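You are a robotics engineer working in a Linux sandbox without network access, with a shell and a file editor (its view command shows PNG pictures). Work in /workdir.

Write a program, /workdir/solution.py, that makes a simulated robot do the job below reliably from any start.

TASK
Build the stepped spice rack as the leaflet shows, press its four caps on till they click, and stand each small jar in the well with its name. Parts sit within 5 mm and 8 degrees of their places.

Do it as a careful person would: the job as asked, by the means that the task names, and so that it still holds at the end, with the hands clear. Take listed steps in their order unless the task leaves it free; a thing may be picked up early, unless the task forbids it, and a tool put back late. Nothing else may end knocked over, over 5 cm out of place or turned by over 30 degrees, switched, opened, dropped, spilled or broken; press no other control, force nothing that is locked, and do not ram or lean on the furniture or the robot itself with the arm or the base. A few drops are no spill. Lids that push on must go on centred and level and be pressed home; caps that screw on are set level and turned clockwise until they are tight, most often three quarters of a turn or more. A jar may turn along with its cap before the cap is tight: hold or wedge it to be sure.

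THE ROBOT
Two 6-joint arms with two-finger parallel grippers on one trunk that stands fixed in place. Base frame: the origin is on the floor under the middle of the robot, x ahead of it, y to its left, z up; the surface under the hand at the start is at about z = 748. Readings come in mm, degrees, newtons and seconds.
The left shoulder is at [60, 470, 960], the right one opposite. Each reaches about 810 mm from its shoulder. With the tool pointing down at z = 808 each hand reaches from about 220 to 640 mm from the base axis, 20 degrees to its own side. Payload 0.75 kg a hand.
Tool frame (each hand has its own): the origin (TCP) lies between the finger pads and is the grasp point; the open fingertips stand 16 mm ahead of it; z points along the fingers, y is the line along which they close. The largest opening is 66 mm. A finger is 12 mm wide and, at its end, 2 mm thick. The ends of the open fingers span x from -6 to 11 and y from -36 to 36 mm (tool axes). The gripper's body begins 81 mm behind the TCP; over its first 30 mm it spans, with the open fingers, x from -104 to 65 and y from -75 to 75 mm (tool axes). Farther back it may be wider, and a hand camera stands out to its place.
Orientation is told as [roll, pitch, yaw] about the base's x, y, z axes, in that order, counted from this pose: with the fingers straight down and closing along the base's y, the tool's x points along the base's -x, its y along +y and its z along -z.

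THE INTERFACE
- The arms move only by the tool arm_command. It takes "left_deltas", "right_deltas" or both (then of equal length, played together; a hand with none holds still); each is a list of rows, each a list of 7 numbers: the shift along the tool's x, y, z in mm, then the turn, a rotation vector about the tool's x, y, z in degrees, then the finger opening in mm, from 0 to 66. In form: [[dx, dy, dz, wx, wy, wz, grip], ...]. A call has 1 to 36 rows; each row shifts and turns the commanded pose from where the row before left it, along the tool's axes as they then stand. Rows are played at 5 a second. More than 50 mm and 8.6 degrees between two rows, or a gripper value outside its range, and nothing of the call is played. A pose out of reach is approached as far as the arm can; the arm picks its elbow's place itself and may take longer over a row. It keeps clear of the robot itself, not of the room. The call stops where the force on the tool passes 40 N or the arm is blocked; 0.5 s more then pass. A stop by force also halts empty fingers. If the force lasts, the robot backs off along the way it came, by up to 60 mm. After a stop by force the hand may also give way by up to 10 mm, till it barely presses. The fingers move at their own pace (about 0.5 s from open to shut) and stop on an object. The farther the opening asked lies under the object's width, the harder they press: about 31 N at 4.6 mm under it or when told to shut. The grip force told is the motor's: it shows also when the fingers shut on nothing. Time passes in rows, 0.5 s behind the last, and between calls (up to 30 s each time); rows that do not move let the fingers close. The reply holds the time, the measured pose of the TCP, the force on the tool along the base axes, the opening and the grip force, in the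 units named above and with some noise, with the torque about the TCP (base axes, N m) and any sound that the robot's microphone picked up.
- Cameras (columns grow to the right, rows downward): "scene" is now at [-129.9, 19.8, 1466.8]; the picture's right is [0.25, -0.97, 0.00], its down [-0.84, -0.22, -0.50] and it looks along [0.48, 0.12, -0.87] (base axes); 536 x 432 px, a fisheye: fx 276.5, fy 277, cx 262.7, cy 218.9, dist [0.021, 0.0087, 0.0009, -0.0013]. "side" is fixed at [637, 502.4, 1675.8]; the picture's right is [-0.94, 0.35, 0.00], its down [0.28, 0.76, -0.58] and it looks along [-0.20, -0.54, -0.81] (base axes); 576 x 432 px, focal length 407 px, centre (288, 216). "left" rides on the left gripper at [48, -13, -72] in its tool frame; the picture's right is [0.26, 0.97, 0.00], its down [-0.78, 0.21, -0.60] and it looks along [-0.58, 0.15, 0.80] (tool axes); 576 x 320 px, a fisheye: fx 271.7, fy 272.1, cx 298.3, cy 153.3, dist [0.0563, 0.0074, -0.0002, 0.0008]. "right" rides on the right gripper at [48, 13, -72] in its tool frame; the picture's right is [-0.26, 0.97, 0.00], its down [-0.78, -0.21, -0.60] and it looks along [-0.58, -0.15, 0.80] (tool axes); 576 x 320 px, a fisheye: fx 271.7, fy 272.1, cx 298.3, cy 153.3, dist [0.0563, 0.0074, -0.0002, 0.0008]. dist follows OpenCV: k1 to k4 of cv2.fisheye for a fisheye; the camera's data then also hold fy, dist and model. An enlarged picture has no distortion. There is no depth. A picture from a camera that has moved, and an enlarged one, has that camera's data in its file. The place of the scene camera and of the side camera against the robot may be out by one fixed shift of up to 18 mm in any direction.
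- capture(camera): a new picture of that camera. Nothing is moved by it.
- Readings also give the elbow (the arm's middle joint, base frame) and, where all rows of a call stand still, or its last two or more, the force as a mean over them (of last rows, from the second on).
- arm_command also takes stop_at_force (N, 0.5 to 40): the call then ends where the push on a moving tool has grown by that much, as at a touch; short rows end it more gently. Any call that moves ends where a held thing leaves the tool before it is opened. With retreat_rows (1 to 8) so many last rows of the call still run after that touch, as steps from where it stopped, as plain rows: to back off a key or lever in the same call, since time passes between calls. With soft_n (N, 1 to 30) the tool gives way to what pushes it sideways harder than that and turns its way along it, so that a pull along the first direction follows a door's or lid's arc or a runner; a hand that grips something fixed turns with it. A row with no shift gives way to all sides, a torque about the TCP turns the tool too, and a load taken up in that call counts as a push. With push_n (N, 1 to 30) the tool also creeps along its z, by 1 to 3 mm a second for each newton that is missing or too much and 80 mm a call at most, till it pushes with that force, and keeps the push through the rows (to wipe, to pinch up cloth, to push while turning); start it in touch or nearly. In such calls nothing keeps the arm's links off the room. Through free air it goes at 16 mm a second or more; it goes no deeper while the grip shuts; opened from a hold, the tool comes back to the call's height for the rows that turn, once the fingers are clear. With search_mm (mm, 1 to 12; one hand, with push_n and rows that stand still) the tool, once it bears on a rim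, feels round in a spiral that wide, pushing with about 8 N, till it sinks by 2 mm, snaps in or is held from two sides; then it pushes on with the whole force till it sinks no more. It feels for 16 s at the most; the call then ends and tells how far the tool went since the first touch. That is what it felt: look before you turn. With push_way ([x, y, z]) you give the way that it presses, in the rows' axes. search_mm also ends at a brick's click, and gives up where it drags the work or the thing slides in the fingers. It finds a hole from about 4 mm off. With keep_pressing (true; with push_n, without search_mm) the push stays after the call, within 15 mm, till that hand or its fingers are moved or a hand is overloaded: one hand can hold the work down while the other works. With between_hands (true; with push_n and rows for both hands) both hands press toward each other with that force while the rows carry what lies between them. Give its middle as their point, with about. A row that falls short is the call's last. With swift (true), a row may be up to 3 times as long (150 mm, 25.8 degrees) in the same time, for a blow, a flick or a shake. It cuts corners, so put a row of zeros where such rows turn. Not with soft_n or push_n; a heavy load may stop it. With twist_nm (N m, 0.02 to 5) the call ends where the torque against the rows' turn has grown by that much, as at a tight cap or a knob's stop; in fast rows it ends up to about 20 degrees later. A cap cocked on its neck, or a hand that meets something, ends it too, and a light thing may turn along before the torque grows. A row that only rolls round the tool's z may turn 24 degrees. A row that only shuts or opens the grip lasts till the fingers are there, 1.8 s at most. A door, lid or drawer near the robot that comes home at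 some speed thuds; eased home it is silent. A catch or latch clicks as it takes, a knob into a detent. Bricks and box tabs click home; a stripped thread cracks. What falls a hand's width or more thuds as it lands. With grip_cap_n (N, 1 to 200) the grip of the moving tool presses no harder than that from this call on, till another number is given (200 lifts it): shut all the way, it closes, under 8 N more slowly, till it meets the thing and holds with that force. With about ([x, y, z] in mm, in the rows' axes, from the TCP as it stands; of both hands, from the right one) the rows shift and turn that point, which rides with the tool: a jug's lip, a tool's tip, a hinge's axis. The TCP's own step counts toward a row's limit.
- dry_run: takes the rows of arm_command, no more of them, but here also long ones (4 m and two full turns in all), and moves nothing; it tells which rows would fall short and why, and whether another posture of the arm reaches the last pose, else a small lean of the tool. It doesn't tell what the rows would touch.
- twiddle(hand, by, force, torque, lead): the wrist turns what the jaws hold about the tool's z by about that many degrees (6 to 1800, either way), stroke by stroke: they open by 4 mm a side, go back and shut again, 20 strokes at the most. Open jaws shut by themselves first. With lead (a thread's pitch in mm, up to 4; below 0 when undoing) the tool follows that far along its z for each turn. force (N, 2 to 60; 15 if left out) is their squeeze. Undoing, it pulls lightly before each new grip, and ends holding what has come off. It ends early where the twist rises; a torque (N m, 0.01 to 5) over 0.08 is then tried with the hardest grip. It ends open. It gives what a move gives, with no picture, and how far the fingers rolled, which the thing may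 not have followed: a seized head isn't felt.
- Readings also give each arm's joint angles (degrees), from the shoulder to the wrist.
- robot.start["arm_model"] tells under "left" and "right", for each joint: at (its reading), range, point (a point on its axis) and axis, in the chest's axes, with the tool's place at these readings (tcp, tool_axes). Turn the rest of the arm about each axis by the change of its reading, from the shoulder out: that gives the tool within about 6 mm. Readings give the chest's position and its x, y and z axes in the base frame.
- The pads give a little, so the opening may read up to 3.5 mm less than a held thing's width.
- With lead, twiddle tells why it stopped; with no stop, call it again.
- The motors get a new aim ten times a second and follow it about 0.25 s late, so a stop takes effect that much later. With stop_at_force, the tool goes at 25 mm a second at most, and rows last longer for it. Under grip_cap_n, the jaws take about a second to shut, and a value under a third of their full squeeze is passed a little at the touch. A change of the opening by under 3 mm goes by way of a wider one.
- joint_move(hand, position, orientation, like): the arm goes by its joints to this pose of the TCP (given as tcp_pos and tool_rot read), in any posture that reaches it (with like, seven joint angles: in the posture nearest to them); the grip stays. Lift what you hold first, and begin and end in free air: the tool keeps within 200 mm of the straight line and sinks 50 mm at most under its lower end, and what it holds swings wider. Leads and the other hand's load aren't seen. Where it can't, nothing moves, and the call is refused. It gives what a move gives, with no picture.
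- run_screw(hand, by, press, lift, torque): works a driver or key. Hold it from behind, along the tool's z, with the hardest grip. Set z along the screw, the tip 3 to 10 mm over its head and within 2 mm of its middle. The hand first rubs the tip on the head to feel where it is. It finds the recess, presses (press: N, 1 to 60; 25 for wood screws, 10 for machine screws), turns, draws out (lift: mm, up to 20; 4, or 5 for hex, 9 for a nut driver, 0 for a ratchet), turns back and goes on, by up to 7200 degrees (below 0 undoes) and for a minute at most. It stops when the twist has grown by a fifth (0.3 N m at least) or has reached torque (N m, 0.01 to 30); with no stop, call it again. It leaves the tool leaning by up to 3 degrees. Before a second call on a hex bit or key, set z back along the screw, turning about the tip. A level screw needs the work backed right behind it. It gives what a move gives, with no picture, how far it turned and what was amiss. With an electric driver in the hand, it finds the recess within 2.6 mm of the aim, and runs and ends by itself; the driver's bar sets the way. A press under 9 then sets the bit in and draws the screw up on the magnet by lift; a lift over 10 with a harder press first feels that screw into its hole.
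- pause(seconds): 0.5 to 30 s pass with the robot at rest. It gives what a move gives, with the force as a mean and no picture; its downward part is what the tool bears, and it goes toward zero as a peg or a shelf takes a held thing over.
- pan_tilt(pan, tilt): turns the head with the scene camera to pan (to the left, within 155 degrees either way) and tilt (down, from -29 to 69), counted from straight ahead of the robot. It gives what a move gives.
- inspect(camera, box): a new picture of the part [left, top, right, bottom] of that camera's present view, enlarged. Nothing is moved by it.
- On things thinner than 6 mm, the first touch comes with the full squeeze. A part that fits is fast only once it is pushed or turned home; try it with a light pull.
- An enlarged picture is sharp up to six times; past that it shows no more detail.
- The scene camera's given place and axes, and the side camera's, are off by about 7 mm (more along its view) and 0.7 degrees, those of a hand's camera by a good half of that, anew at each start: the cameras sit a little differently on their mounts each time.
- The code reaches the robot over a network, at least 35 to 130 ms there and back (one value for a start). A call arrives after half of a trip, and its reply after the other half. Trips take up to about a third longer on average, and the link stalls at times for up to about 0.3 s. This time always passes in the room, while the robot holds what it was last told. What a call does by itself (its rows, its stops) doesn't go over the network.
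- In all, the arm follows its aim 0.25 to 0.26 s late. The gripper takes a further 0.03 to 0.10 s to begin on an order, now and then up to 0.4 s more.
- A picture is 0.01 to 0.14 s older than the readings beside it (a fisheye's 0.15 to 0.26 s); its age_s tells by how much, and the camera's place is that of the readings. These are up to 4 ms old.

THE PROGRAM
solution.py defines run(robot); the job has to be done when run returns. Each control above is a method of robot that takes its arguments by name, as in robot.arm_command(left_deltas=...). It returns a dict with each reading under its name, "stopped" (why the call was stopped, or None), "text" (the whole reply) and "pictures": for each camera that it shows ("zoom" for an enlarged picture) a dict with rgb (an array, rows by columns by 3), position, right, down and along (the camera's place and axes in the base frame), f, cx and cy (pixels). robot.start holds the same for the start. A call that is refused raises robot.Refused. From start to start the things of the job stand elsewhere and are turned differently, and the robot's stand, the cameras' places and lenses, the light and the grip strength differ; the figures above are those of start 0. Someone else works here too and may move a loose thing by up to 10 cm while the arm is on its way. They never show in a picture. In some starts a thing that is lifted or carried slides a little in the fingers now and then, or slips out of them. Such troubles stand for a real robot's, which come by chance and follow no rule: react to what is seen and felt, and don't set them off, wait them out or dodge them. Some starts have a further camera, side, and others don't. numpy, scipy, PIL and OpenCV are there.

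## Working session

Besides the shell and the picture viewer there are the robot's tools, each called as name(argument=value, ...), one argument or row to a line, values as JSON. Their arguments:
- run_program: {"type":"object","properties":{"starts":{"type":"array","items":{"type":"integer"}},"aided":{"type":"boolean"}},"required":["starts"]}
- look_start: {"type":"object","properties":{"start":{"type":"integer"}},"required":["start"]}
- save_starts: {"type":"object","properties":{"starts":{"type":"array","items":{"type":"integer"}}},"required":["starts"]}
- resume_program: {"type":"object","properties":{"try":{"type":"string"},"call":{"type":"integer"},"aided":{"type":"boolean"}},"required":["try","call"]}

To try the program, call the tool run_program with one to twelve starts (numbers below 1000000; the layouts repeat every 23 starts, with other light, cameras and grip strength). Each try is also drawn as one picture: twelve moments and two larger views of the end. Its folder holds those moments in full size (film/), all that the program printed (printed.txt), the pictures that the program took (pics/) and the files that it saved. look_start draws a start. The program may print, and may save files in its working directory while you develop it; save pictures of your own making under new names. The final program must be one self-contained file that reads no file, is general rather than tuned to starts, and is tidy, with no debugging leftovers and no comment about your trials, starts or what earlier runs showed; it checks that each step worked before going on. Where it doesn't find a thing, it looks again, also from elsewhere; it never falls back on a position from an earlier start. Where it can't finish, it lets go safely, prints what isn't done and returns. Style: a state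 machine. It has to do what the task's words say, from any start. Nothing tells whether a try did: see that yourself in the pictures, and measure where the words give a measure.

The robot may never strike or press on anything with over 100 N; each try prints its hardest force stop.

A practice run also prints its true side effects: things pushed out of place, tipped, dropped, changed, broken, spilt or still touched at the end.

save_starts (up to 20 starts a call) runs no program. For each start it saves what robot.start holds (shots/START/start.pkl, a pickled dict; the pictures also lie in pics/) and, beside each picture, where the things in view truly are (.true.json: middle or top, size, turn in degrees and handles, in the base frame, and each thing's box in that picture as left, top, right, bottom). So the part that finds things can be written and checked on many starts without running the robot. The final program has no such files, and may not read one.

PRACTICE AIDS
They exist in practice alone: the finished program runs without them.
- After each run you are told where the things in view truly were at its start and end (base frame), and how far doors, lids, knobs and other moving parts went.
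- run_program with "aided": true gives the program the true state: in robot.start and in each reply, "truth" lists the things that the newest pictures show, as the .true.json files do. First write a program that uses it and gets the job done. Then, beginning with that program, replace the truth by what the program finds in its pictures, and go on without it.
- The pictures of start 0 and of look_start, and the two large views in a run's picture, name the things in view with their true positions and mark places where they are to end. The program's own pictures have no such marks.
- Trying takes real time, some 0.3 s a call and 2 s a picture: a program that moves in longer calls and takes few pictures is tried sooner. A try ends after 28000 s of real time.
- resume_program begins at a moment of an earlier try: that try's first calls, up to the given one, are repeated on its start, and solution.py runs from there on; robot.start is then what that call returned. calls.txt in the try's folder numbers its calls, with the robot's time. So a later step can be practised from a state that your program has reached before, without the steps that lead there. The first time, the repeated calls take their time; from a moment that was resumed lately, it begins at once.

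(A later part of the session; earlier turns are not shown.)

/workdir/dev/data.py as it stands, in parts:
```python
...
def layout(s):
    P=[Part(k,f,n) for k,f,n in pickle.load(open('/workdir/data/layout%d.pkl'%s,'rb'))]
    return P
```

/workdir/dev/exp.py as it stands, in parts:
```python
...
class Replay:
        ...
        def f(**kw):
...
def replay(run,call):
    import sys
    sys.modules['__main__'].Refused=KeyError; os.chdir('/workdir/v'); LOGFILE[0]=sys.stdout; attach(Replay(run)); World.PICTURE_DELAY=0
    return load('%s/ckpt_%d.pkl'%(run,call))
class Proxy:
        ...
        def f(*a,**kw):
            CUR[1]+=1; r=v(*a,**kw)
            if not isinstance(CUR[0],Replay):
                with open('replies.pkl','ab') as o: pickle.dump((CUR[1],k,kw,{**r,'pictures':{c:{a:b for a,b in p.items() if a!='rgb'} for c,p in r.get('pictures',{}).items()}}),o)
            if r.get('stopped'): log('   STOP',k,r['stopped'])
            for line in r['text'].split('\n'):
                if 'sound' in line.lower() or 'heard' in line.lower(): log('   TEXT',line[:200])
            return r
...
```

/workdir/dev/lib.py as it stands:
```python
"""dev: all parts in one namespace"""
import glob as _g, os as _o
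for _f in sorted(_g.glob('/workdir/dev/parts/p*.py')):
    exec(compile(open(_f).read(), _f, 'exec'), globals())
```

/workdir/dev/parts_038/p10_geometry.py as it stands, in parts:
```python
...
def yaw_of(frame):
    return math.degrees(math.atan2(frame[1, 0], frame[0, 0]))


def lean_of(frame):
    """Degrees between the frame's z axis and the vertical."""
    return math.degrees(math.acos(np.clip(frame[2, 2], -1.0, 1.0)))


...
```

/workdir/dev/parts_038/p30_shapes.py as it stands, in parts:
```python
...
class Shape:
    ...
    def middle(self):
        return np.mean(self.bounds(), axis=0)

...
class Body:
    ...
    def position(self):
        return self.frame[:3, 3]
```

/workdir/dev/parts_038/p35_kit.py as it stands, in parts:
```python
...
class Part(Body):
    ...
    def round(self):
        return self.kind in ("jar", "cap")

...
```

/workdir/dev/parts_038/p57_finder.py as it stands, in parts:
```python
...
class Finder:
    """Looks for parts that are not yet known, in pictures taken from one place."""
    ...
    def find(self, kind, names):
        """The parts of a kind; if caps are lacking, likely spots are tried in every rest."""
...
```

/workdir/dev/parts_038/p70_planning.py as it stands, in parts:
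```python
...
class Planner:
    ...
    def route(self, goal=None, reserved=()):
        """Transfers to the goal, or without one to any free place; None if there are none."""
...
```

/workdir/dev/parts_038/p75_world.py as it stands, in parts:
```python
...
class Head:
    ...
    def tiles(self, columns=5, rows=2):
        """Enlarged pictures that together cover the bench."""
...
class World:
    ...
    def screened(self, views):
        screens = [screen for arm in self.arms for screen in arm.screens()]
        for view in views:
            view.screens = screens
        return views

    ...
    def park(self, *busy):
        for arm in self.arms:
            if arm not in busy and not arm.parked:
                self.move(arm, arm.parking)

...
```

```bash
cd /workdir; cat dev/parts/p57_finder.py | sed -n 1,235p; sed -n 1,358p dev/parts/p75_world.py
```

```text
# ----------------------------------------------------------------------------------------------
# Finding and naming the parts
# ----------------------------------------------------------------------------------------------

BENCH_LOW, BENCH_HIGH = np.array([200.0, -680.0]), np.array([850.0, 680.0])
TABLE_LOW, TABLE_HIGH = np.array([-200.0, -610.0]), np.array([380.0, 610.0])
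PALETTE = {"salt": (203, 199, 209), "paprika": (134, 37, 31), "dill": (80, 113, 53),
           "turmeric": (196, 160, 31), "pepper": (39, 36, 36), "cinnamon": (91, 54, 35),
           "poppy": (65, 91, 129), "curry": (183, 100, 29), "sumac": (85, 42, 75),
           "rose": (205, 133, 152)}
WELLS = {"light shelf": ("salt", "paprika", "dill", "turmeric", "pepper"),
         "dark shelf": ("cinnamon", "poppy", "curry", "sumac", "rose")}
STOCK = {"plinth": ["plinth"], "leaflet": ["leaflet"], "shelf": list(WELLS), "rail": ["rail"],
         "side": ["side"] * 2, "jar": list(PALETTE), "cap": ["cap"] * 4}


def disc(radius, count=40):
    """Points spread evenly over a disc in the x-y plane."""
    number = np.arange(count) + 0.5
    return radius * np.sqrt(number / count)[:, None] * np.c_[np.cos(2.4 * number),
                                                             np.sin(2.4 * number), 0.0 * number]


def colour_at(views, points, bodies):
    """The median colour of the points in the view that sees most of them, or None."""
    seen, view = max(((v.sees(points, bodies, -1.0), v) for v in views), key=lambda s: s[0].sum())
    if seen.sum() < 4:
        return None
    return np.median(view.sample(view.rgb, view.project(points[seen])), axis=0)


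def colour_gap(colour, expected):
    """Squared difference of hue and, more leniently, of brightness; about 1 for a fair match."""
    gap = np.log((np.asarray(colour) + 12.0) / (np.asarray(expected) + 12.0))
    return ((gap - gap.mean()) ** 2).sum() / 0.15**2 + gap.mean() ** 2 / 0.45**2


def resting_poses(kind):
    """The ways in which a part may rest at x = y = 0 on the board."""
    def turned(rest, first, last, step):
        return [flat_pose(0, 0, BOARD_TOP, yaw) @ rest for yaw in np.arange(first, last, step)]

    def on_side(radius, height):
        return pose((-height / 2, 0, radius), rotation((0, 90, 0)))

    upright = np.eye(4)
    if kind == "shelf":
        return [rest for roll in (-9, 0, 9)
                for rest in turned(pose((0, 0, -abs(roll) / 3), rotation((0, roll, 0))), 0, 180, 3)]
    if kind == "rail":
        return turned(upright, 0, 180, 2)
    if kind == "jar":
        return turned(upright, 0, 1, 1) + turned(on_side(JAR_RADIUS, JAR_HEIGHT), 0, 360, 7.5)
    if kind == "cap":
        return turned(upright, 0, 1, 1) + turned(on_side(CAP_RADIUS, CAP_HEIGHT), 0, 360, 30)
    if kind == "side":
        return turned(upright, 0, 360, 4)
    return turned(upright, -30, 30, 1.5)


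def other_rests(part, upended=False):
    """The poses in which a cap would rest at the same spot; all of them look much alike."""
    if part.kind != "cap":
        return []
    rests = resting_poses("cap")
    rests += [rests[0] @ pose(CAP_HEIGHT * UP, FINGERS_DOWN)] * upended
    return [shifted(rest, (*part.middle[:2], part.lowest - BOARD_TOP)) for rest in rests]


def level_under(board, point):
    """Height of the board or the table at a point."""
    inside = (np.abs(place(inverse(board.frame), point)[..., :2]) < BOARD_HALF).all(axis=-1)
    return np.where(inside, BOARD_TOP, TABLE_TOP)


def find_board(views):
    """Finds the board and the plinth, and sets the views' camera right by their known sizes."""
    plan, found = Plan(views, BENCH_LOW, BENCH_HIGH), []
    for kind, yaws in (("plinth", np.arange(-15, 16, 1.5)), ("board", np.arange(-8, 8.1, 0.5))):
        rises = [found[0].position[2]] if found else BOARD_TOP + np.arange(-18.0, 31.0, 6.0)
        rests = [flat_pose(0, 0, z, yaw) for z in rises for yaw in yaws]
        found.append(Part(kind, plan.search(SHAPES[kind], rests, (330, -220), (720, 220), 1,
                                            pieces=80)[0]))
    for thing in found + views:
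        thing.frame = shifted(thing.frame, (0, 0, BOARD_TOP - rises[0]))
    unknowns = [Unknown(views, spread(6.0, 0.6))]
    unknowns += [Unknown(part, spread((5, 5, 0), (0, 0, 0.7))) for part in found]
    fit = Fit(views, found, unknowns).run(4000)
    return found[1] if min(fit.support(part)[0] for part in found) > 0.4 else None


def label_vote(view, frame, others):
    """How surely a view shows the light label on the plinth's face toward -x, or else its lack."""
    middle, ends = (place(frame, [(-88.5, way * y, z) for y in ys for way in (1, -1)
                                  for z in (4, 7, 10, 13, 16)])
                    for ys in (range(2, 46, 4), range(60, 150, 10)))
    seen = [points[view.sees(points, others, 4.0)] for points in (middle, ends)]
    bottom, top = view.project(place(frame, [(-88, 0, 0), (-88, 0, PLINTH_HEIGHT)]))
    facing = place(inverse(frame), view.position)[0] < -150.0
    if not facing or min(map(len, seen)) < 15 or length(top - bottom) < 10.0:
        return 0.0
    label, plain = (view.sample(view.rgb, view.project(points))[:, 1] + 2.0 for points in seen)
    contrast = math.log(np.percentile(label, 70) / np.median(plain))
    return (contrast - 0.42) * len(label) / len(middle)


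class Finder:
    """Looks for parts that are not yet known, in pictures taken from one place."""

    ENOUGH = {"plinth": 0.65, "leaflet": 0.45, "side": 0.62, "shelf": 0.7, "rail": 0.65,
              "jar": 0.55, "cap": 0.5}

    def __init__(self, views, known, witnesses=(), low=BENCH_LOW, high=BENCH_HIGH):
        self.views = list(views) + [view for view in witnesses if view not in views]
        self.known = list(known)
        self.board = next(part for part in known if part.kind == "board")
        self.low = np.maximum(low, self.board.position[:2] + TABLE_LOW)
        self.high = np.minimum(high, self.board.position[:2] + TABLE_HIGH)
        self.plan = Plan(views, self.low - 160.0, self.high + 160.0)
        for part in known:
            if part is not self.board:
                self.cover(part)

    def cover(self, part):
        """Small and printed parts are blanked out, lest their edges be taken for another part."""
        self.plan.cover(part, wholly=part.kind in ("leaflet", "shelf", "jar", "cap"))

    def seeing(self, part):
        corners = place(part.frame, np.vstack(part.shape.corners()))
        return [view for view in self.views if view.inside(view.project(corners), -20.0).any()
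                and length(part.middle - view.position) < 2.0 * view.focal[0]]

    def settle(self, part):
        """Fits a part's pose to the pictures; tells how well its outline is borne out."""
        views = self.seeing(part)
        if not views:
            return 0.0
        if part.kind == "shelf":
            along_ray = np.r_[10.0 * unit(part.middle - self.plan.eye), 0.0, 0.0, 0.0]
            scatter = np.c_[own_spread(part.frame, 3.0, (1.5, 5.0, 1.0)), along_ray]
        elif part.kind == "rail":
            scatter = own_spread(part.frame, (2.5, 10.0, 0.5), (0.0, 0.0, 1.2))
        elif part.kind == "side":
            scatter = own_spread(part.frame, (2.5, 3.5, 0.5), (2.0, 0.0, 1.2))
        else:
            scatter = part.doubt((2.5, 2.5, 0.5), (0.0, 0.0, 6.0 if part.round else 1.2))[1]
        fit = Fit(views, [part], [Unknown(part, scatter, part.middle)], self.known)
        share, count = fit.run(0 if part.round else 300).support()
        if part.kind == "shelf" and share > 0.5:
            self.bring_to_rest(part)
            fit = Fit(views, [part], [Unknown(part, scatter[:, :6] / 2, part.middle)], self.known)
            share, count = fit.run(0).support()
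        return share * count / (count + 3.0)

    def bring_to_rest(self, part):
        """Slides a part along the line of sight until it touches the board or the table."""
        ray = (part.middle - self.plan.eye) / (self.plan.eye[2] - part.middle[2])
        for _ in range(3):
            points = place(part.frame, box_points(*part.shape.bounds(), 7.0))
            gap = np.percentile(points[:, 2] - level_under(self.board, points), 1.0)
            part.frame = shifted(part.frame, 0.8 * gap * ray)

    def colour(self, part, points, hidden_by_itself=True):
        bodies = self.known + [part] * hidden_by_itself
        return colour_at(self.views, place(part.frame, points), bodies)

    def facing(self, part, radius, heights):
        """Points on the wall of a round part that face the camera."""
        eye = place(inverse(part.frame), self.plan.eye)
        angles = math.atan2(eye[1], eye[0]) + np.linspace(-0.6, 0.6, 5)
        return np.array([(radius * math.cos(a), radius * math.sin(a), z)
                         for a in angles for z in heights])

    def misfits(self, part):
        """For each name that the part might have, how badly its colours fit; 1 is fair."""
        if part.kind == "cap":
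            colour = self.colour(part, self.facing(part, CAP_RADIUS, (4, 7, 10, 13)))
            return {} if colour is None else {"cap": colour_gap(np.maximum(colour, 28), (28,) * 3)}
        if part.kind == "jar":
            gain, glare = (0.36, 6.0) if part.upright else (0.45, 20.0)
            seen = [(self.colour(part, self.facing(part, 19.0, range(8, 45, 8))), gain, glare)]
            if part.upright:
                seen.append((self.colour(part, disc(15.0) + (0, 0, JAR_HEIGHT)), 1.0, 0.0))
            seen = [entry for entry in seen if entry[0] is not None]
            return {name: np.mean([colour_gap(colour, gain * np.array(tint) + glare)
                                   for colour, gain, glare in seen])
                    for name, tint in PALETTE.items() if seen}
        if part.kind == "shelf":
            return self.read_wells(part)
        return {part.kind: 0.0}

    def read_wells(self, shelf):
        """Tells the shelves apart by their labels, and turns the first name to the left."""
        colours = [self.colour(shelf, disc(12.0) + (0, well * WELL_PITCH, SHELF_THICKNESS))
                   for well in range(2, -3, -1)]
        seen = [well for well, colour in enumerate(colours) if colour is not None]
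        if len(seen) < 3:
            return {}
        found = np.array([colours[well] for well in seen])
        found = (found - found.mean(axis=1, keepdims=True) * 0.6)
        options = []
        for (name, wells), way in itertools.product(WELLS.items(), (1, -1)):
            printed = np.array([PALETTE[spice] for spice in wells[::way]], float)[seen]
            printed = (printed - printed.mean(axis=1, keepdims=True) * 0.6)
            likeness = unit((found - found.mean(axis=0)).ravel()) @ unit(
                (printed - printed.mean(axis=0)).ravel())
            options.append((likeness, name, way))
        likeness, name, way = max(options)
        if way < 0:
            shelf.frame = shelf.frame @ flat_pose(0, 0, 0, 180)
        return {name: (1.0 - likeness) / 0.15}

    def candidates(self, kind, count):
        """Parts of a kind wherever the edges suggest one, on the board or on the table."""
        low = self.low + (kind == "leaflet") * np.array([2 * BOARD_HALF[0], 0.0])
        pitch, pieces = (3.0, 24) if kind in ("jar", "cap") else (4.0, 50)
        frames = self.plan.search(SHAPES[kind], resting_poses(kind), low, self.high, count, pitch,
                                  pieces)
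        return [part for frame in frames for part in self.levels(kind, frame)]

    def levels(self, kind, frame):
        """The parts, on the board or on the table, that look like one at this pose."""
        found = Part(kind, frame)
        if kind == "cap" and not found.upright:
            yield from self.levels(kind, other_rests(found)[0])
        ray = (frame[:3, 3] - self.plan.eye) / (self.plan.eye[2] - frame[2, 3])
        for level in (BOARD_TOP, TABLE_TOP):
            rise = level - (found.lowest if kind != "shelf" else frame[2, 3])
            part = Part(kind, shifted(frame, -rise * ray))
            ground = level_under(self.board, part.middle + disc(5.0 if part.round else 8.0, 8))
            if level == ground.max() or (level in ground and not part.round):
                yield part

    def merit(self, part, names):
        share = self.settle(part) - 0.6 * max(0.7 - self.plan.open_share(part), 0.0)
# ----------------------------------------------------------------------------------------------
# What is known of the bench, kept up to date by looking
# ----------------------------------------------------------------------------------------------

class Head:
    """The scene camera, which stays turned to the bench."""

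    def __init__(self, robot):
        self.robot = robot
        robot.call("pan_tilt", pan=0.0, tilt=48.0)
        self.wide = View(robot.call("capture", camera="scene")["pictures"]["scene"])
        self.correction = np.eye(4)

    def enlarged(self, centre, half):
        """An enlarged picture of a square that lies within the camera's view."""
        size = np.array([self.wide.width, self.wide.height])
        half = int(np.clip(half, size[0] / 12.0, size[1] / 2.0))
        centre = np.clip(np.round(centre).astype(int), half, size - half)
        box = [*(centre - half).tolist(), *(centre + half).tolist()]
        view = View(self.robot.call("inspect", camera="scene", box=box)["pictures"]["zoom"])
        view.frame = self.correction @ view.told
        return view

    def zoom(self, part, margin=0.0):
        """An enlarged picture of a part and this much around it."""
        radius = 0.62 * length(np.subtract(*part.shape.bounds())) + margin
        half = radius * self.wide.focal[0] / length(part.middle - self.wide.position)
        return self.enlarged(self.wide.project(part.middle), half)

    def tiles(self, columns=5, rows=2):
        """Enlarged pictures that together cover the bench."""
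        pixels = self.wide.project(box_points((*BENCH_LOW + 30.0, TABLE_TOP),
                                              (*BENCH_HIGH - 20.0, TABLE_TOP + 80.0), 150.0))
        low, high = pixels.min(axis=0), pixels.max(axis=0)
        half = 0.55 * max((high - low) / (columns, rows))
        return [self.enlarged((u, v), half)
                for v in np.linspace(low[1] + half, high[1] - half, rows)
                for u in np.linspace(low[0] + half, high[0] - half, columns)]

    def correct(self, view):
        self.correction = view.frame @ inverse(view.told)
        self.wide.frame = self.correction @ self.wide.told


class World:
    """The arms, the cameras and the parts whose places are known."""

    PICTURE_DELAY = 0.5

    def __init__(self, robot):
        self.robot = Listener(robot)
        self.arms = [Arm(self.robot, hand) for hand in HANDS]
        self.head = None
        self.parts = []
        stand = Shape().box((-300, -650, 0), (185, 650, 835))
        for arm in self.arms:
            stand.drum(*arm.linkage.shoulder[:2], 110.0, 835, 1020)
        self.stand = Part("robot", np.eye(4), shape=stand)

    def one(self, kind):
        return next(part for part in self.parts if part.kind == kind)

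    def rack(self):
        """The plinth, then all that is mounted on it."""
        return sorted((part for part in self.parts if part.mounted),
                      key=lambda part: part.kind != "plinth")

    def loose(self):
        held = [arm.held for arm in self.arms]
        return [part for part in self.parts if part.loose and part not in held]

    def neighbours(self, part, point):
        return [other for other in self.loose() if other is not part
                and other.shape.distance(place(inverse(other.frame), [point]))[0] < 70.0]

    def obstacles(self, *left_out):
        return [part for part in self.parts if part not in left_out] + [self.stand]

    def missing(self, kind):
        """The names of the parts of a kind whose places are not known."""
        names = list(STOCK[kind])
        for part in self.parts:
            if part.kind == kind:
                names.remove(part.name)
        return names

    # Pictures

    def screened(self, views):
        screens = [screen for arm in self.arms for screen in arm.screens()]
        for view in views:
            view.screens = screens
        return views

    def hand_view(self, arm):
        """A picture of the hand camera at its calibrated pose."""
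        time.sleep(self.PICTURE_DELAY)
        calibration = arm.calibration
        reply = self.robot.call("capture", camera=arm.hand)
        view = View(reply["pictures"][arm.hand])
        arm.q = arm.linkage.solve(view.told @ inverse(calibration.mount))
        view.frame = calibration.camera(arm.tool)
        unsure = math.sqrt(calibration.covariance.diagonal()[calibration.MOUNT][:3].max())
        view.screens = [(Body(gripper_shape(arm.width, HAND_BOXES[:1]), arm.tool), 0.4 + unsure)]
        if arm.held:
            arm.held.frame = arm.load
        return view

    def look(self, arm, doubts=(), head=None, rivals=()):
        """Measures the hand camera's pose together with those of some parts.

        Each doubt is a group of parts, the spread of its pose and the centre of its turns; head is
        a part that the head camera is to show too; rivals are other poses that the first doubted
        part may be in. Returns the fit, or None if the pictures do not bear the scene out.
        """
        view = self.hand_view(arm)
        zooms = self.screened([self.head.zoom(head)]) if head else []
        prior = arm.calibration.doubt(arm.q)
        unsure = np.trace(prior[:3, :3]) > 25.0
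        riding = [view, view.screens[0][0]] + ([arm.held] if arm.held else [])
        near = [part for part in self.parts if part.kind != "leaflet"
                and (length(part.middle - view.position) < 520.0 or part.kind == "board")]
        near += [part for group, *_ in doubts for part in group if part not in near]
        before = {thing: thing.frame for thing in riding + zooms + near}

        def fitted(frames):
            restore(frames)
            unknowns = [Unknown(*doubt) for doubt in doubts]
            unknowns.append(Unknown(riding, np.linalg.cholesky(prior)))
            unknowns += [Unknown(zoom, spread(0.5)) for zoom in zooms]
            return Fit([view] + zooms, near, unknowns).run(*((4000, 8) if unsure else (800, 1)))

        fit = fitted(before)
        if rivals:
            unknown, part = fit.unknowns[0], doubts[0][0][0]
            if not part.round or fit.merit(unknown) < 1.1:
                frame = fit.better_pose(unknown, rivals)
                fit = fit if frame is None else fitted({**before, part: frame})
        fit.doubted = [unknown.members for unknown in fit.unknowns[:len(doubts)]
                       if not fit.bears_out(unknown)]
        share, count = fit.support()
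        self.shown(fit)  # DEV
        if share < (0.65 if unsure else 0.5) or count < (12 if doubts else 25):
            restore(before)
            return None
        for unknown in fit.unknowns:
            if unknown.members in fit.doubted:
                fit.drop(unknown)
        covariance = fit.unknowns[len(doubts)].covariance
        arm.calibration.learn(arm.q, view.frame, np.linalg.inv(covariance) - np.linalg.inv(prior))
        if arm.held and [arm.held] not in fit.doubted:
            arm.grasp = inverse(arm.held.frame) @ arm.tool
        return fit

    def follow_rack(self, views):
        """Finds the rack anew in pictures of the head camera; tells whether it had been moved."""
        rack, was = self.rack(), self.one("plinth").frame
        others = [part for part in self.parts if not part.mounted]
        rests = [flat_pose(0, 0, BOARD_TOP, yaw_of(was) + turn) for turn in range(-40, 41, 2)]
        plan = Plan(views, was[:2, 3] - 380.0, was[:2, 3] + 380.0)
        found = []
        for frame in [was, *plan.search(SHAPES["plinth"], rests, was[:2, 3] - 120.0,
                                        was[:2, 3] + 120.0, 4, pieces=80)]:
            restore({part: frame @ part.seated for part in rack})
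            fit = Fit(views, rack, [Unknown(rack, spread((2.5, 2.5, 0), (0, 0, 0.8)))], others)
            found.append((fit.run(400).support()[0] + 0.08 * (frame is was), rack[0].frame))
        share, frame = max(found, key=lambda entry: entry[0])
        log("  rack", [(round(s, 2), twist_between(was, f)[[0, 1, 5]].round(1).tolist()) for s, f in found[:3]])
        frame = frame if share > 0.45 else was
        restore({part: frame @ part.seated for part in rack})
        return np.abs(twist_between(was, frame) * (1, 1, 1, 3, 3, 3)).max() > 3.5

    def refresh(self, views, parts):
        """Corrects parts by calibrated views; forgets and returns those that have gone."""
        gone = []
        for part in parts:
            unknown = Unknown(*part.doubt((2.5, 2.5, 0.0), (0.0, 0.0, 1.5)))
            fit = Fit(views, [part], [unknown], self.parts).run(200)
            log("     near %s %.2f of %d" % (part.name, fit.support()[0], len(fit.matched)), unknown.twist[[0, 1, 5]])
            if not fit.bears_out(unknown):
                fit.drop(unknown)
                if len(fit.matched) > 20 and fit.support()[0] < 0.25:
                    gone.append(part)
        self.parts = [part for part in self.parts if part not in gone]
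        return gone

    def shown(self, fit):  # DEV
        pass  # DEV

    # Moving about

    def clearance(self, arm, terrain, path, margin, opening):
        """The least height of the hand and its load over the things near a path of postures."""
        tools = np.array([arm.calibration.tool(q) for q in path])
        gaps = [terrain.finger_gap(tools, opening, margin),
                terrain.arm_gap(arm, path, tools, margin)]
        if arm.held:
            points = place(inverse(arm.grasp), body_points(arm.held.shape, 14.0))
            gaps.append(terrain.gap(tools, points, margin))
        return np.min(gaps)

    def transit(self, arm, goal, opening=None):
        """Takes one hand to a posture, with the other out of its way."""
        self.park(arm)
        self.move(arm, goal, opening)

    def move(self, arm, goal, opening=None):
        """Goes up as far as needed, across with a new opening, and down."""
        terrain = Terrain(self.obstacles(arm.held), floor=BOARD_TOP + JAR_HEIGHT - 10.0)
        rises = (15.0, 35.0, 55.0, 80.0, 115.0, 155.0, 200.0, 260.0)
        ups, downs = (list(itertools.takewhile(
            lambda q: np.isfinite(q).all(),
            [end] + [arm.lifted(arm.calibration.tool(end), rise) for rise in rises]))
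            for end in (arm.q, goal))
        best = (0.0, None, None)
        heights = sorted(itertools.product(range(len(ups)), range(len(downs))), key=sum)
        for laps, (up, down) in itertools.product((None, 0, 1), heights):
            across = arm.crossing(ups[up], downs[down], laps)
            room = 0.0 if across is None else self.clearance(arm, terrain, across, 22.0,
                                                             max(arm.width, opening or 0.0))
            if room > best[0]:
                best = room, ups[1:up + 1], [*across[1:], *downs[:down][::-1]]
            if room > 18.0:
                break
        room, climb, descent = best
        if room < 18 or laps is not None: log("   transit room %.0f" % room, laps)  # DEV
        if descent is None:
            raise Bumped("no free way")
        if opening is not None and abs(opening - arm.opening) > 0.5:
            if climb:
                arm.travel(climb)
            climb, arm.opening = [], opening
        arm.travel(climb + descent)
        if length((arm.linkage.forward(goal) - arm.reading)[:3, 3]) > 6.0:
            log("   DRIFT", (arm.linkage.forward(goal) - arm.reading)[:3, 3])
            arm.swing(goal)

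    def park(self, *busy):
        for arm in self.arms:
            if arm not in busy and not arm.parked:
                self.move(arm, arm.parking)

    def touch(self, points, part):
        """The easiest way to set shut fingertips on one of these points of a part, or None."""
        frames = [pose(point) for point in points]
        planner = Planner(self.arms, Part("cap", frames[0]), self.obstacles(part), TOUCHES)
        return planner.easiest(frames)

    def visit(self, arm, spot, number, facing):
        """Takes the hand camera to one of its viewpoints, if it can to one along a direction."""
        options = self.viewpoints(arm, spot, 190.0) or self.viewpoints(arm, spot)
        sights = [arm.calibration.camera(arm.calibration.tool(q))[:3, 2] for q in options]
        square = np.abs(np.reshape(sights, (-1, 3)) @ facing)
        options = [q for q, share in zip(options, square) if share >= 0.75 * square.max()]
        if options:
            self.transit(arm, options[round(0.382 * number * len(options)) % len(options)],
                         FULL_OPENING)
        return bool(options)

    def viewpoints(self, arm, spot, distance=260.0):
        """Easy postures, clear of everything, from which the hand camera looks at a spot."""
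        mount = arm.calibration.mount
        tools = np.array([pose(spot, axes) @ pose(-mount[:3, 3] - distance * mount[:3, 2])
                          for axes in (tool_axes(heading, tilt) for heading in range(-180, 180, 30)
                                       for tilt in (-30, -10, 10, 30))])
        q = arm.calibration.rough_joints(tools)
        easy = strain(q) < 1.5
        q, tools, terrain = q[easy], tools[easy], Terrain(self.obstacles(arm.held))
        if not len(q):
            return []
        room = np.minimum(terrain.finger_gap(tools, FULL_OPENING, 40.0),
                          terrain.arm_gap(arm, q, tools, 40.0))
        return list(q[(room > 30.0) & (tools[:, 2, 3] > BOARD_TOP + 130.0)])

    # Finding things

    def survey(self):
        """Parks the arms and finds the board and all that the head camera can see on it."""
        for arm in self.arms:
            arm.swing(arm.parking)
        self.head = Head(self.robot)
        views = self.screened(self.head.tiles())
        board = find_board(views)
        if board is None:
            return None
        self.head.correct(views[0])
        self.parts = [board]
        self.discover(views)
        return views

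    def discover(self, views, witnesses=(), low=BENCH_LOW, high=BENCH_HIGH):
        """Searches pictures from one place for the parts that are missing."""
        kinds = [kind for kind in STOCK if self.missing(kind)]
        if kinds:
            finder = Finder(views, self.parts, witnesses, low, high)
            for kind in kinds:
                self.parts += finder.find(kind, self.missing(kind))

    def review(self, views, witnesses=()):
        """Tests the loose parts against pictures, and forgets those that are not borne out."""
        loose = self.loose()
        self.parts = [part for part in self.parts if part not in loose]
        finder = Finder(views, self.parts, witnesses)
        for kind in HOVER:
            candidates = [twin for part in loose if part.kind == kind
                          for twin in finder.levels(kind, part.frame)]
            self.parts += finder.choose(candidates, self.missing(kind))

    def sift(self, views, witnesses):
        """Searches the ground under each hand view for the parts that are missing."""
        for view in views:
            ahead = view.frame[:3, 2]
            centre = view.position + ahead * (BOARD_TOP - view.position[2]) / ahead[2]
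            self.discover([view], witnesses, centre[:2] - 200.0, centre[:2] + 200.0)

    def find_front(self, views):
        """Turns the plinth's frame so that its FRONT label faces -x; tells if that is sure."""
        plinth = self.one("plinth")
        turned = plinth.frame @ flat_pose(0, 0, 0, 180)
        others = [part for part in self.parts if part.loose]
        vote = sum(label_vote(view, plinth.frame, others) - label_vote(view, turned, others)
                   for view in views)
        log("front %.2f" % vote)
        if vote < 0.0:
            plinth.frame = turned
        if abs(vote) > 0.08:
            plinth.seated = np.eye(4)
        return plinth.mounted

    def tour(self, arm, spots):
        """Looks at each spot from the posture that teaches most about the arm; returns the fits."""
        fits = []
        for spot in spots:
            options = self.viewpoints(arm, spot)
            if options:
                self.transit(arm, max(options, key=lambda q: np.linalg.slogdet(
                    arm.calibration.doubt(q))[1] - 0.006 * np.abs(q - arm.q).max()), FULL_OPENING)
                fits.append(self.look(arm))
        return [fit for fit in fits if fit]

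    def calibrate(self, arm, spots):
        """Calibrates an arm by a tour, or by another if that fits poorly; returns the views."""
        tours = []
        for first in (0, 3, 1):
            arm.calibration = Calibration(arm.linkage, arm.calibration.mount)
            fits = self.tour(arm, np.roll(spots, -first, axis=0))
            share = np.median([fit.support()[0] for fit in fits] + [0.0] * (len(spots) - len(fits)))
            log("calibrated", arm.hand, "%.2f" % share)
            tours.append((share, arm.calibration, [fit.views[0] for fit in fits]))
            if share > 0.66:
                break
        _, arm.calibration, views = max(tours, key=lambda tour: tour[0])
        return views


def restore(frames):
    for thing, frame in frames.items():
        thing.frame = frame
```

View /workdir/runs/038_start116/film.png

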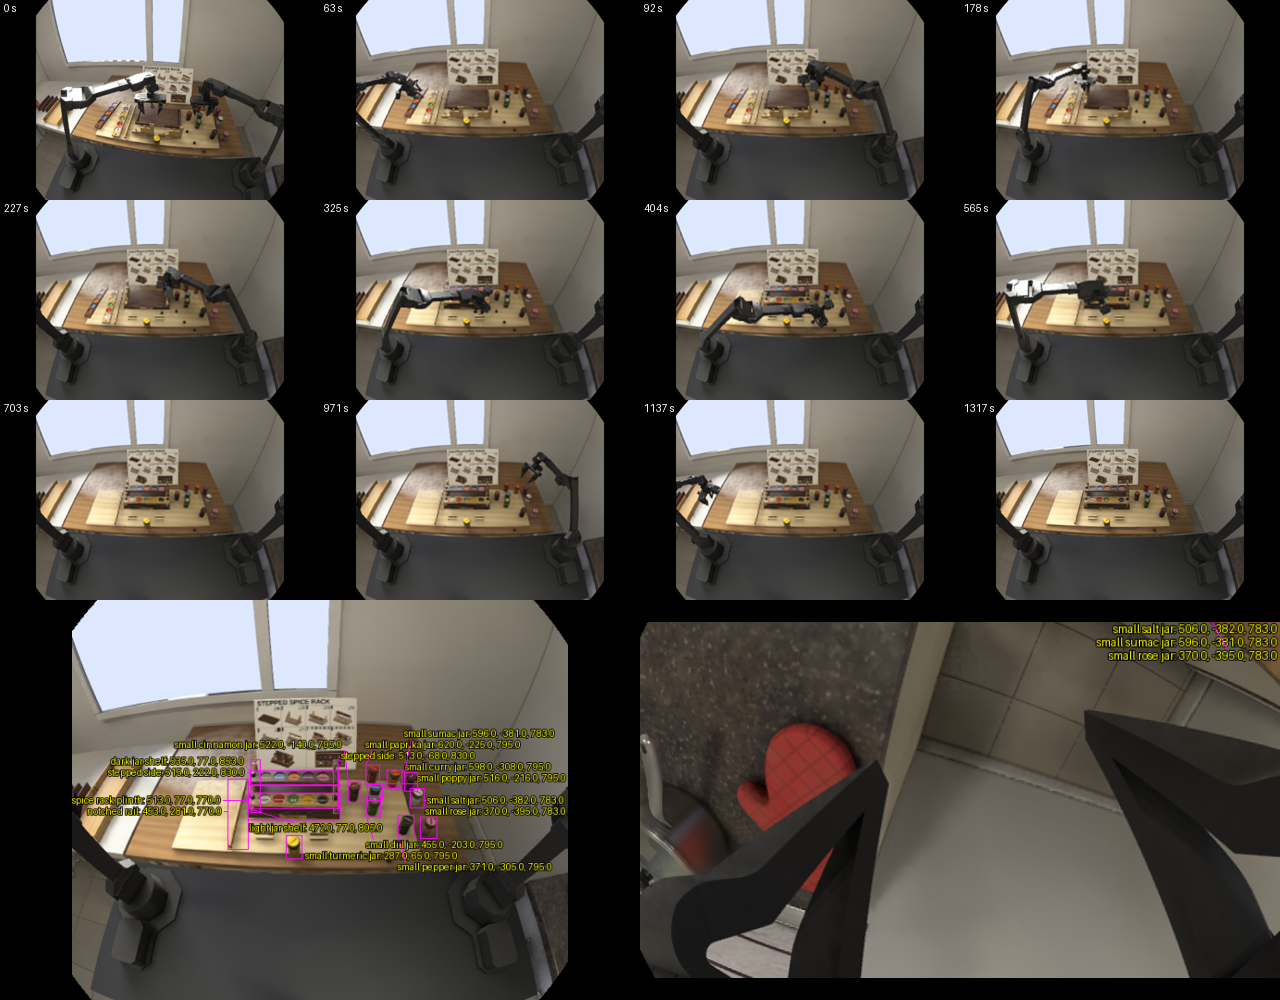

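```bash
cd /workdir; sed -n 235,274p dev/parts/p57_finder.py; ls runs/038_start116/ | head -20; ls runs/038_start116/pics | tail -32 | tr '\n' ' '; cat dev/exp.py; cat dev/mont.py; cd dev; python - <<'E'
from data import *
for p in layout(1):
    if p.kind in('cap','jar'): print(p.name, p.position.round(), round(yaw_of(p.frame)), round(lean_of(p.frame)))
E
```

```text
        share = self.settle(part) - 0.6 * max(0.7 - self.plan.open_share(part), 0.0)
        if share < 0.35 or any(part.overlaps(other) for other in self.known):
            return 0.0
        part.misfits = self.misfits(part)
        misfit = min([value for name, value in part.misfits.items() if name in names], default=50)
        part.why = share, misfit  # DEV
        unlikely = part.kind == "cap" and not part.upright
        return share - 0.05 * max(misfit - 1.5, 0.0) - 0.1 * unlikely

    def choose(self, candidates, names, stricter=0.0):
        """Takes the best candidates that agree with each other, up to one for each name."""
        found, rated = [], [(self.merit(part, names), part) for part in candidates]
        while rated and len(found) < len(names):
            merit, part = max(rated, key=lambda entry: entry[0])
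            part.merit = merit  # DEV
            if merit < self.ENOUGH[part.kind] + stricter:
                break
            found.append(part)
            self.known.append(part)
            self.cover(part)
            rated = [(self.merit(other, names) if length(other.middle - part.middle) < 130.0
                      else merit, other) for merit, other in rated
                     if merit > 0.0 and other is not part]
        self.rest = sorted(rated, key=lambda e: -e[0])[:2]  # DEV
        if found:
            costs = [[part.misfits.get(name, 50.0) for name in names] for part in found]
            for row, column in zip(*linear_sum_assignment(np.sqrt(costs))):
                found[row].name = names[column]
        return found

    def find(self, kind, names):
        """The parts of a kind; if caps are lacking, likely spots are tried in every rest."""
        candidates = self.candidates(kind, 12 + 5 * len(names))
        found = self.choose(candidates, names)
        if kind == "cap" and len(found) < len(names):
            likely = sorted((part for part in candidates if part not in found),
                            key=lambda part: -self.merit(part, names))[:4]
            twins = [Part(kind, frame) for part in likely for frame in other_rests(part)]
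            found += self.choose(twins, names[len(found):], 0.1)
        return found
calls.txt
ckpt_116.pkl
ckpt_143.pkl
ckpt_157.pkl
ckpt_165.pkl
ckpt_180.pkl
ckpt_189.pkl
ckpt_211.pkl
ckpt_220.pkl
ckpt_264.pkl
ckpt_308.pkl
ckpt_355.pkl
ckpt_402.pkl
ckpt_449.pkl
ckpt_45.pkl
ckpt_496.pkl
ckpt_543.pkl
ckpt_590.pkl
ckpt_68.pkl
ckpt_93.pkl
608_left.json 608_left.png 610_left.json 610_left.png 612_left.json 612_left.png 614_left.json 614_left.png 616_left.json 616_left.png 618_left.json 618_left.png 620_left.json 620_left.png 622_left.json 622_left.png 626_right.json 626_right.png 628_right.json 628_right.png 630_right.json 630_right.png 632_right.json 632_right.png 634_right.json 634_right.png 636_right.json 636_right.png 638_right.json 638_right.png 640_right.json 640_right.png """dev helpers for experiments"""
from viz import *
import lib,time,os
START=int(os.getcwd().split('start')[-1]) if 'start' in os.getcwd() else 0
if 'start' in os.getcwd(): LOGFILE[0]=open('log.txt','w')
def truth(r):
    t=r.get('truth') or []; return t['things'] if isinstance(t,dict) else t
N=[0]
def shown(self,fit):
    N[0]+=1; cv2.imwrite('fit%03d.jpg'%N[0],np.hstack([np.pad(i,((0,(536 if len(fit.views)>1 else len(i))-len(i)),(0,0),(0,0))) for i in [draw(v,fit.bodies) for v in fit.views]]))
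    f=lambda t:'('+' '.join('%.1f'%x for x in t).replace('-0.0','0').replace('0.0','0')+')'
    log('   look %d sup %.2f %d'%(N[0],*fit.support()),*['| cam '+f(u.twist) if isinstance(u.members[0],View) else '| %s %.2f %d w%.2f %s'%(u.members[0].name,*fit.support(*u.members),fit.weakest(u),f(u.twist)) for u in fit.unknowns if len(u.members)>1 or not isinstance(u.members[0],View)])
World.shown=shown
def rel(A,B):
    D=inverse(A)@B; return np.r_[D[:3,3],rotation_vector(D[:3,:3])]
CUR=[None,0]
class Replay:
    '''offline robot: plays back the replies of a run (or only its pictures)'''
    Refused=KeyError
    def __init__(s,run):
        s.dir='/workdir/runs/'+run; s.R={}; s.start=None
        import glob
        ns=[int(l.split()[0]) for l in open(s.dir+'/calls.txt') if 'capture' in l or 'inspect' in l]
        ps=sorted(glob.glob(s.dir+'/pics/*.png'),key=lambda p:int(p.split('/')[-1].split('_')[0])); s.P=dict(zip(ns[::-1],ps[::-1]))
        try:
            o=open(s.dir+'/replies.pkl','rb')
            while True: n,k,kw,r=pickle.load(o); s.R[n]=k,r
        except (EOFError,FileNotFoundError): pass
    def __getattr__(s,k):
        import glob,json
        def f(**kw):
            n=CUR[1]; k0,r=s.R.get(n,(k,{'text':'','pictures':{}}))
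            assert k0==k,(n,k0,k)
            for p in [s.P[n]] if n in s.P else []:
                c=p[:-4].split('_')[-1]
                if c not in r['pictures']:
                    j=json.load(open(p[:-4]+'.json')); r['pictures'][c]=j
                r['pictures'][c]['rgb']=cv2.imread(p)[:,:,::-1]
            return r
        return f
def replay(run,call):
    import sys
    sys.modules['__main__'].Refused=KeyError; os.chdir('/workdir/v'); LOGFILE[0]=sys.stdout; attach(Replay(run)); World.PICTURE_DELAY=0
    return load('%s/ckpt_%d.pkl'%(run,call))
class Proxy:
    def __getattr__(s,k):
        if k.startswith('__'): raise AttributeError(k)
        v=getattr(CUR[0],k)
        if k in('start','Refused'): return v
        def f(*a,**kw):
            CUR[1]+=1; r=v(*a,**kw)
            if not isinstance(CUR[0],Replay):
                with open('replies.pkl','ab') as o: pickle.dump((CUR[1],k,kw,{**r,'pictures':{c:{a:b for a,b in p.items() if a!='rgb'} for c,p in r.get('pictures',{}).items()}}),o)
            if r.get('stopped'): log('   STOP',k,r['stopped'])
            for line in r['text'].split('\n'):
                if 'sound' in line.lower() or 'heard' in line.lower(): log('   TEXT',line[:200])
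            return r
        return f
def attach(robot): CUR[0]=robot; return Proxy()
def save(X,tag,quiet=False): pickle.dump((X,CUR[1],N[0]),open('ckpt_%s.pkl'%tag,'wb'))
def load(path):
    X,CUR[1],N[0]=pickle.load(open('/workdir/runs/'+path,'rb'))
    for p in X[0].world.parts: p.shape=SHAPES[p.kind]
    return X
def _gs(self):
    d=dict(self.__dict__); d.pop('tone',None); d.pop('reply',None); return d
def _ss(self,d):
    self.__dict__.update(d); self.tone=cv2.GaussianBlur(self.rgb.astype(np.float32)+24.0,(0,0),0.7)
View.__getstate__=_gs; View.__setstate__=_ss
T0=time.time()
def checkpoint(self,state):
    state=getattr(state,"func",state)
    t=self.world.arms[0].reply.get('time_s',0),self.world.arms[1].reply.get('time_s',0)
    if state.__name__ in ('choose','recover','search'):
        save((self,state.__name__),str(CUR[1]),quiet=True)
    log('[%s call %d t %.0f cpu %.0f real %.0f]'%(state.__name__,CUR[1],max(t),time.process_time(),time.time()-T0))
    if STOP[0] and STOP[0](self,state.__name__): raise SystemExit
STOP=[None]
Builder.checkpoint=checkpoint
def go(robot,ckpt=None,stop=None):
    robot=attach(robot); cv2.setNumThreads(1); STOP[0]=stop
    if ckpt:
        B,name=load(ckpt); B.tries.clear()
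    else: B,name=Builder(robot),'survey'
    try: B.run(getattr(B,name))
    except SystemExit: pass
    except Exception:
        import traceback; log(traceback.format_exc()); print(traceback.format_exc()[-300:])
import sys,cv2,numpy as np
def mont(files,cols,out,scale=1.0,label=True):
    ims=[cv2.imread(f) if isinstance(f,str) else f for f in files]
    ims=[cv2.resize(i,None,fx=scale,fy=scale,interpolation=cv2.INTER_CUBIC if scale>1 else cv2.INTER_AREA) for i in ims]
    h=max(i.shape[0] for i in ims);w=max(i.shape[1] for i in ims)
    rows=(len(ims)+cols-1)//cols
    M=np.zeros((rows*h,cols*w,3),np.uint8)
    for k,i in enumerate(ims):
        if label and isinstance(files[k],str):
            t=files[k].split('/'); t=t[-1][:-4]+(' '+t[-3][-10:] if len(t)>2 else '')
            cv2.putText(i,t,(2,12),0,0.45,(0,0,0),3);cv2.putText(i,t,(2,12),0,0.45,(0,255,255),1)
        M[k//cols*h:k//cols*h+i.shape[0],k%cols*w:k%cols*w+i.shape[1]]=i
    cv2.imwrite(out,M)
if __name__=='__main__':
    mont(sys.argv[4:],int(sys.argv[2]),sys.argv[1],float(sys.argv[3]))
cap [ 353. -394.  757.] 51 90
cap [ 404. -130.  760.] 0 0
cap [ 316. -176.  760.] 0 0
cap [ 376. -412.  757.] -38 90
salt [ 506. -382.  748.] -33 0
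paprika [ 620. -225.  760.] -42 0
dill [ 455. -203.  760.] 93 0
turmeric [287.  65. 760.] 46 0
pepper [ 371. -305.  760.] 145 0
cinnamon [ 522. -140.  760.] -158 0
poppy [ 516. -216.  760.] -9 0
curry [ 598. -308.  760.] -165 0
sumac [ 596. -381.  748.] 44 0
rose [ 370. -395.  748.] 76 0
```

```bash
cd /workdir; P=runs/038_start116/pics; ls $P/*zoom.png | tail -10 | tr '\n' ' '; python dev/mont.py v/a1.png 3 0.9 $(ls $P/*zoom.png | tail -10 | sed -n '3,5p;8,10p')
```

```text
runs/038_start116/pics/597_zoom.png runs/038_start116/pics/598_zoom.png runs/038_start116/pics/599_zoom.png runs/038_start116/pics/600_zoom.png runs/038_start116/pics/601_zoom.png runs/038_start116/pics/602_zoom.png runs/038_start116/pics/603_zoom.png runs/038_start116/pics/604_zoom.png runs/038_start116/pics/605_zoom.png runs/038_start116/pics/606_zoom.png 
```

View /workdir/v/a1.png

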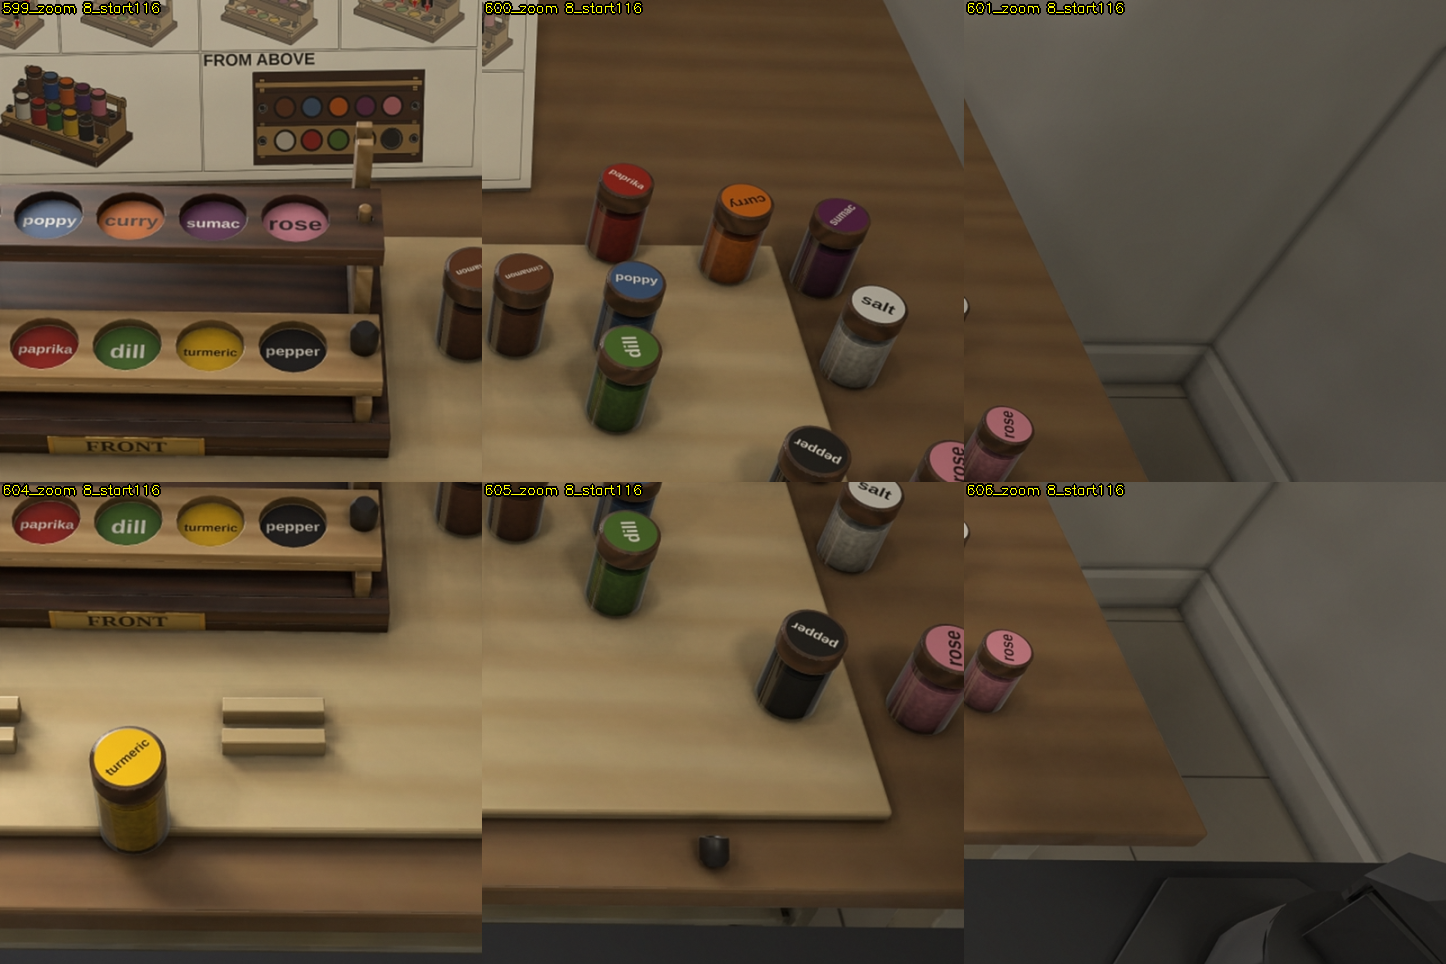

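```bash
cd /workdir; grep -a "^missing" runs/0{26,29,33,38}_*/log.txt | grep -v '{}' ; cd dev; cat > t56.py <<'E'
from exp import *
import sys
B,name=replay('038_start116',220); W=B.world
W.park(); tiles=W.screened(W.head.tiles())
print(W.one('board').position)
import lib
for ext in (0,30):
    TABLE_LOW[0]=-200-ext
    F=Finder(tiles,W.parts); f=F.find('cap',['cap']); print(ext,[(p.position.round(),p.middle.round(),round(lean_of(p.frame)),p.merit) for p in f])
W.parts+=f
print([(t.arm.hand,t.cost,t.end[:3,3].round()) for t in B.route(f[0])])
E
python t56.py
```

```text
runs/026_start48/log.txt:missing {'jar': ['turmeric']}
runs/029_start83/log.txt:missing {'jar': ['salt']}
runs/033_start103/log.txt:missing {'jar': ['turmeric']}
runs/038_start104/log.txt:missing {'jar': ['salt']}
runs/038_start114/log.txt:missing {'jar': ['curry']}
runs/038_start116/log.txt:missing {'cap': ['cap']}
runs/038_start130/log.txt:missing {'jar': ['salt']}
[472.32  76.19 760.  ]
0 []
30 []Traceback (most recent call last):
  File "/workdir/dev/t56.py", line 11, in <module>
    print([(t.arm.hand,t.cost,t.end[:3,3].round()) for t in B.route(f[0])])
                                                                    ~^^^
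IndexError: list index out of range
```

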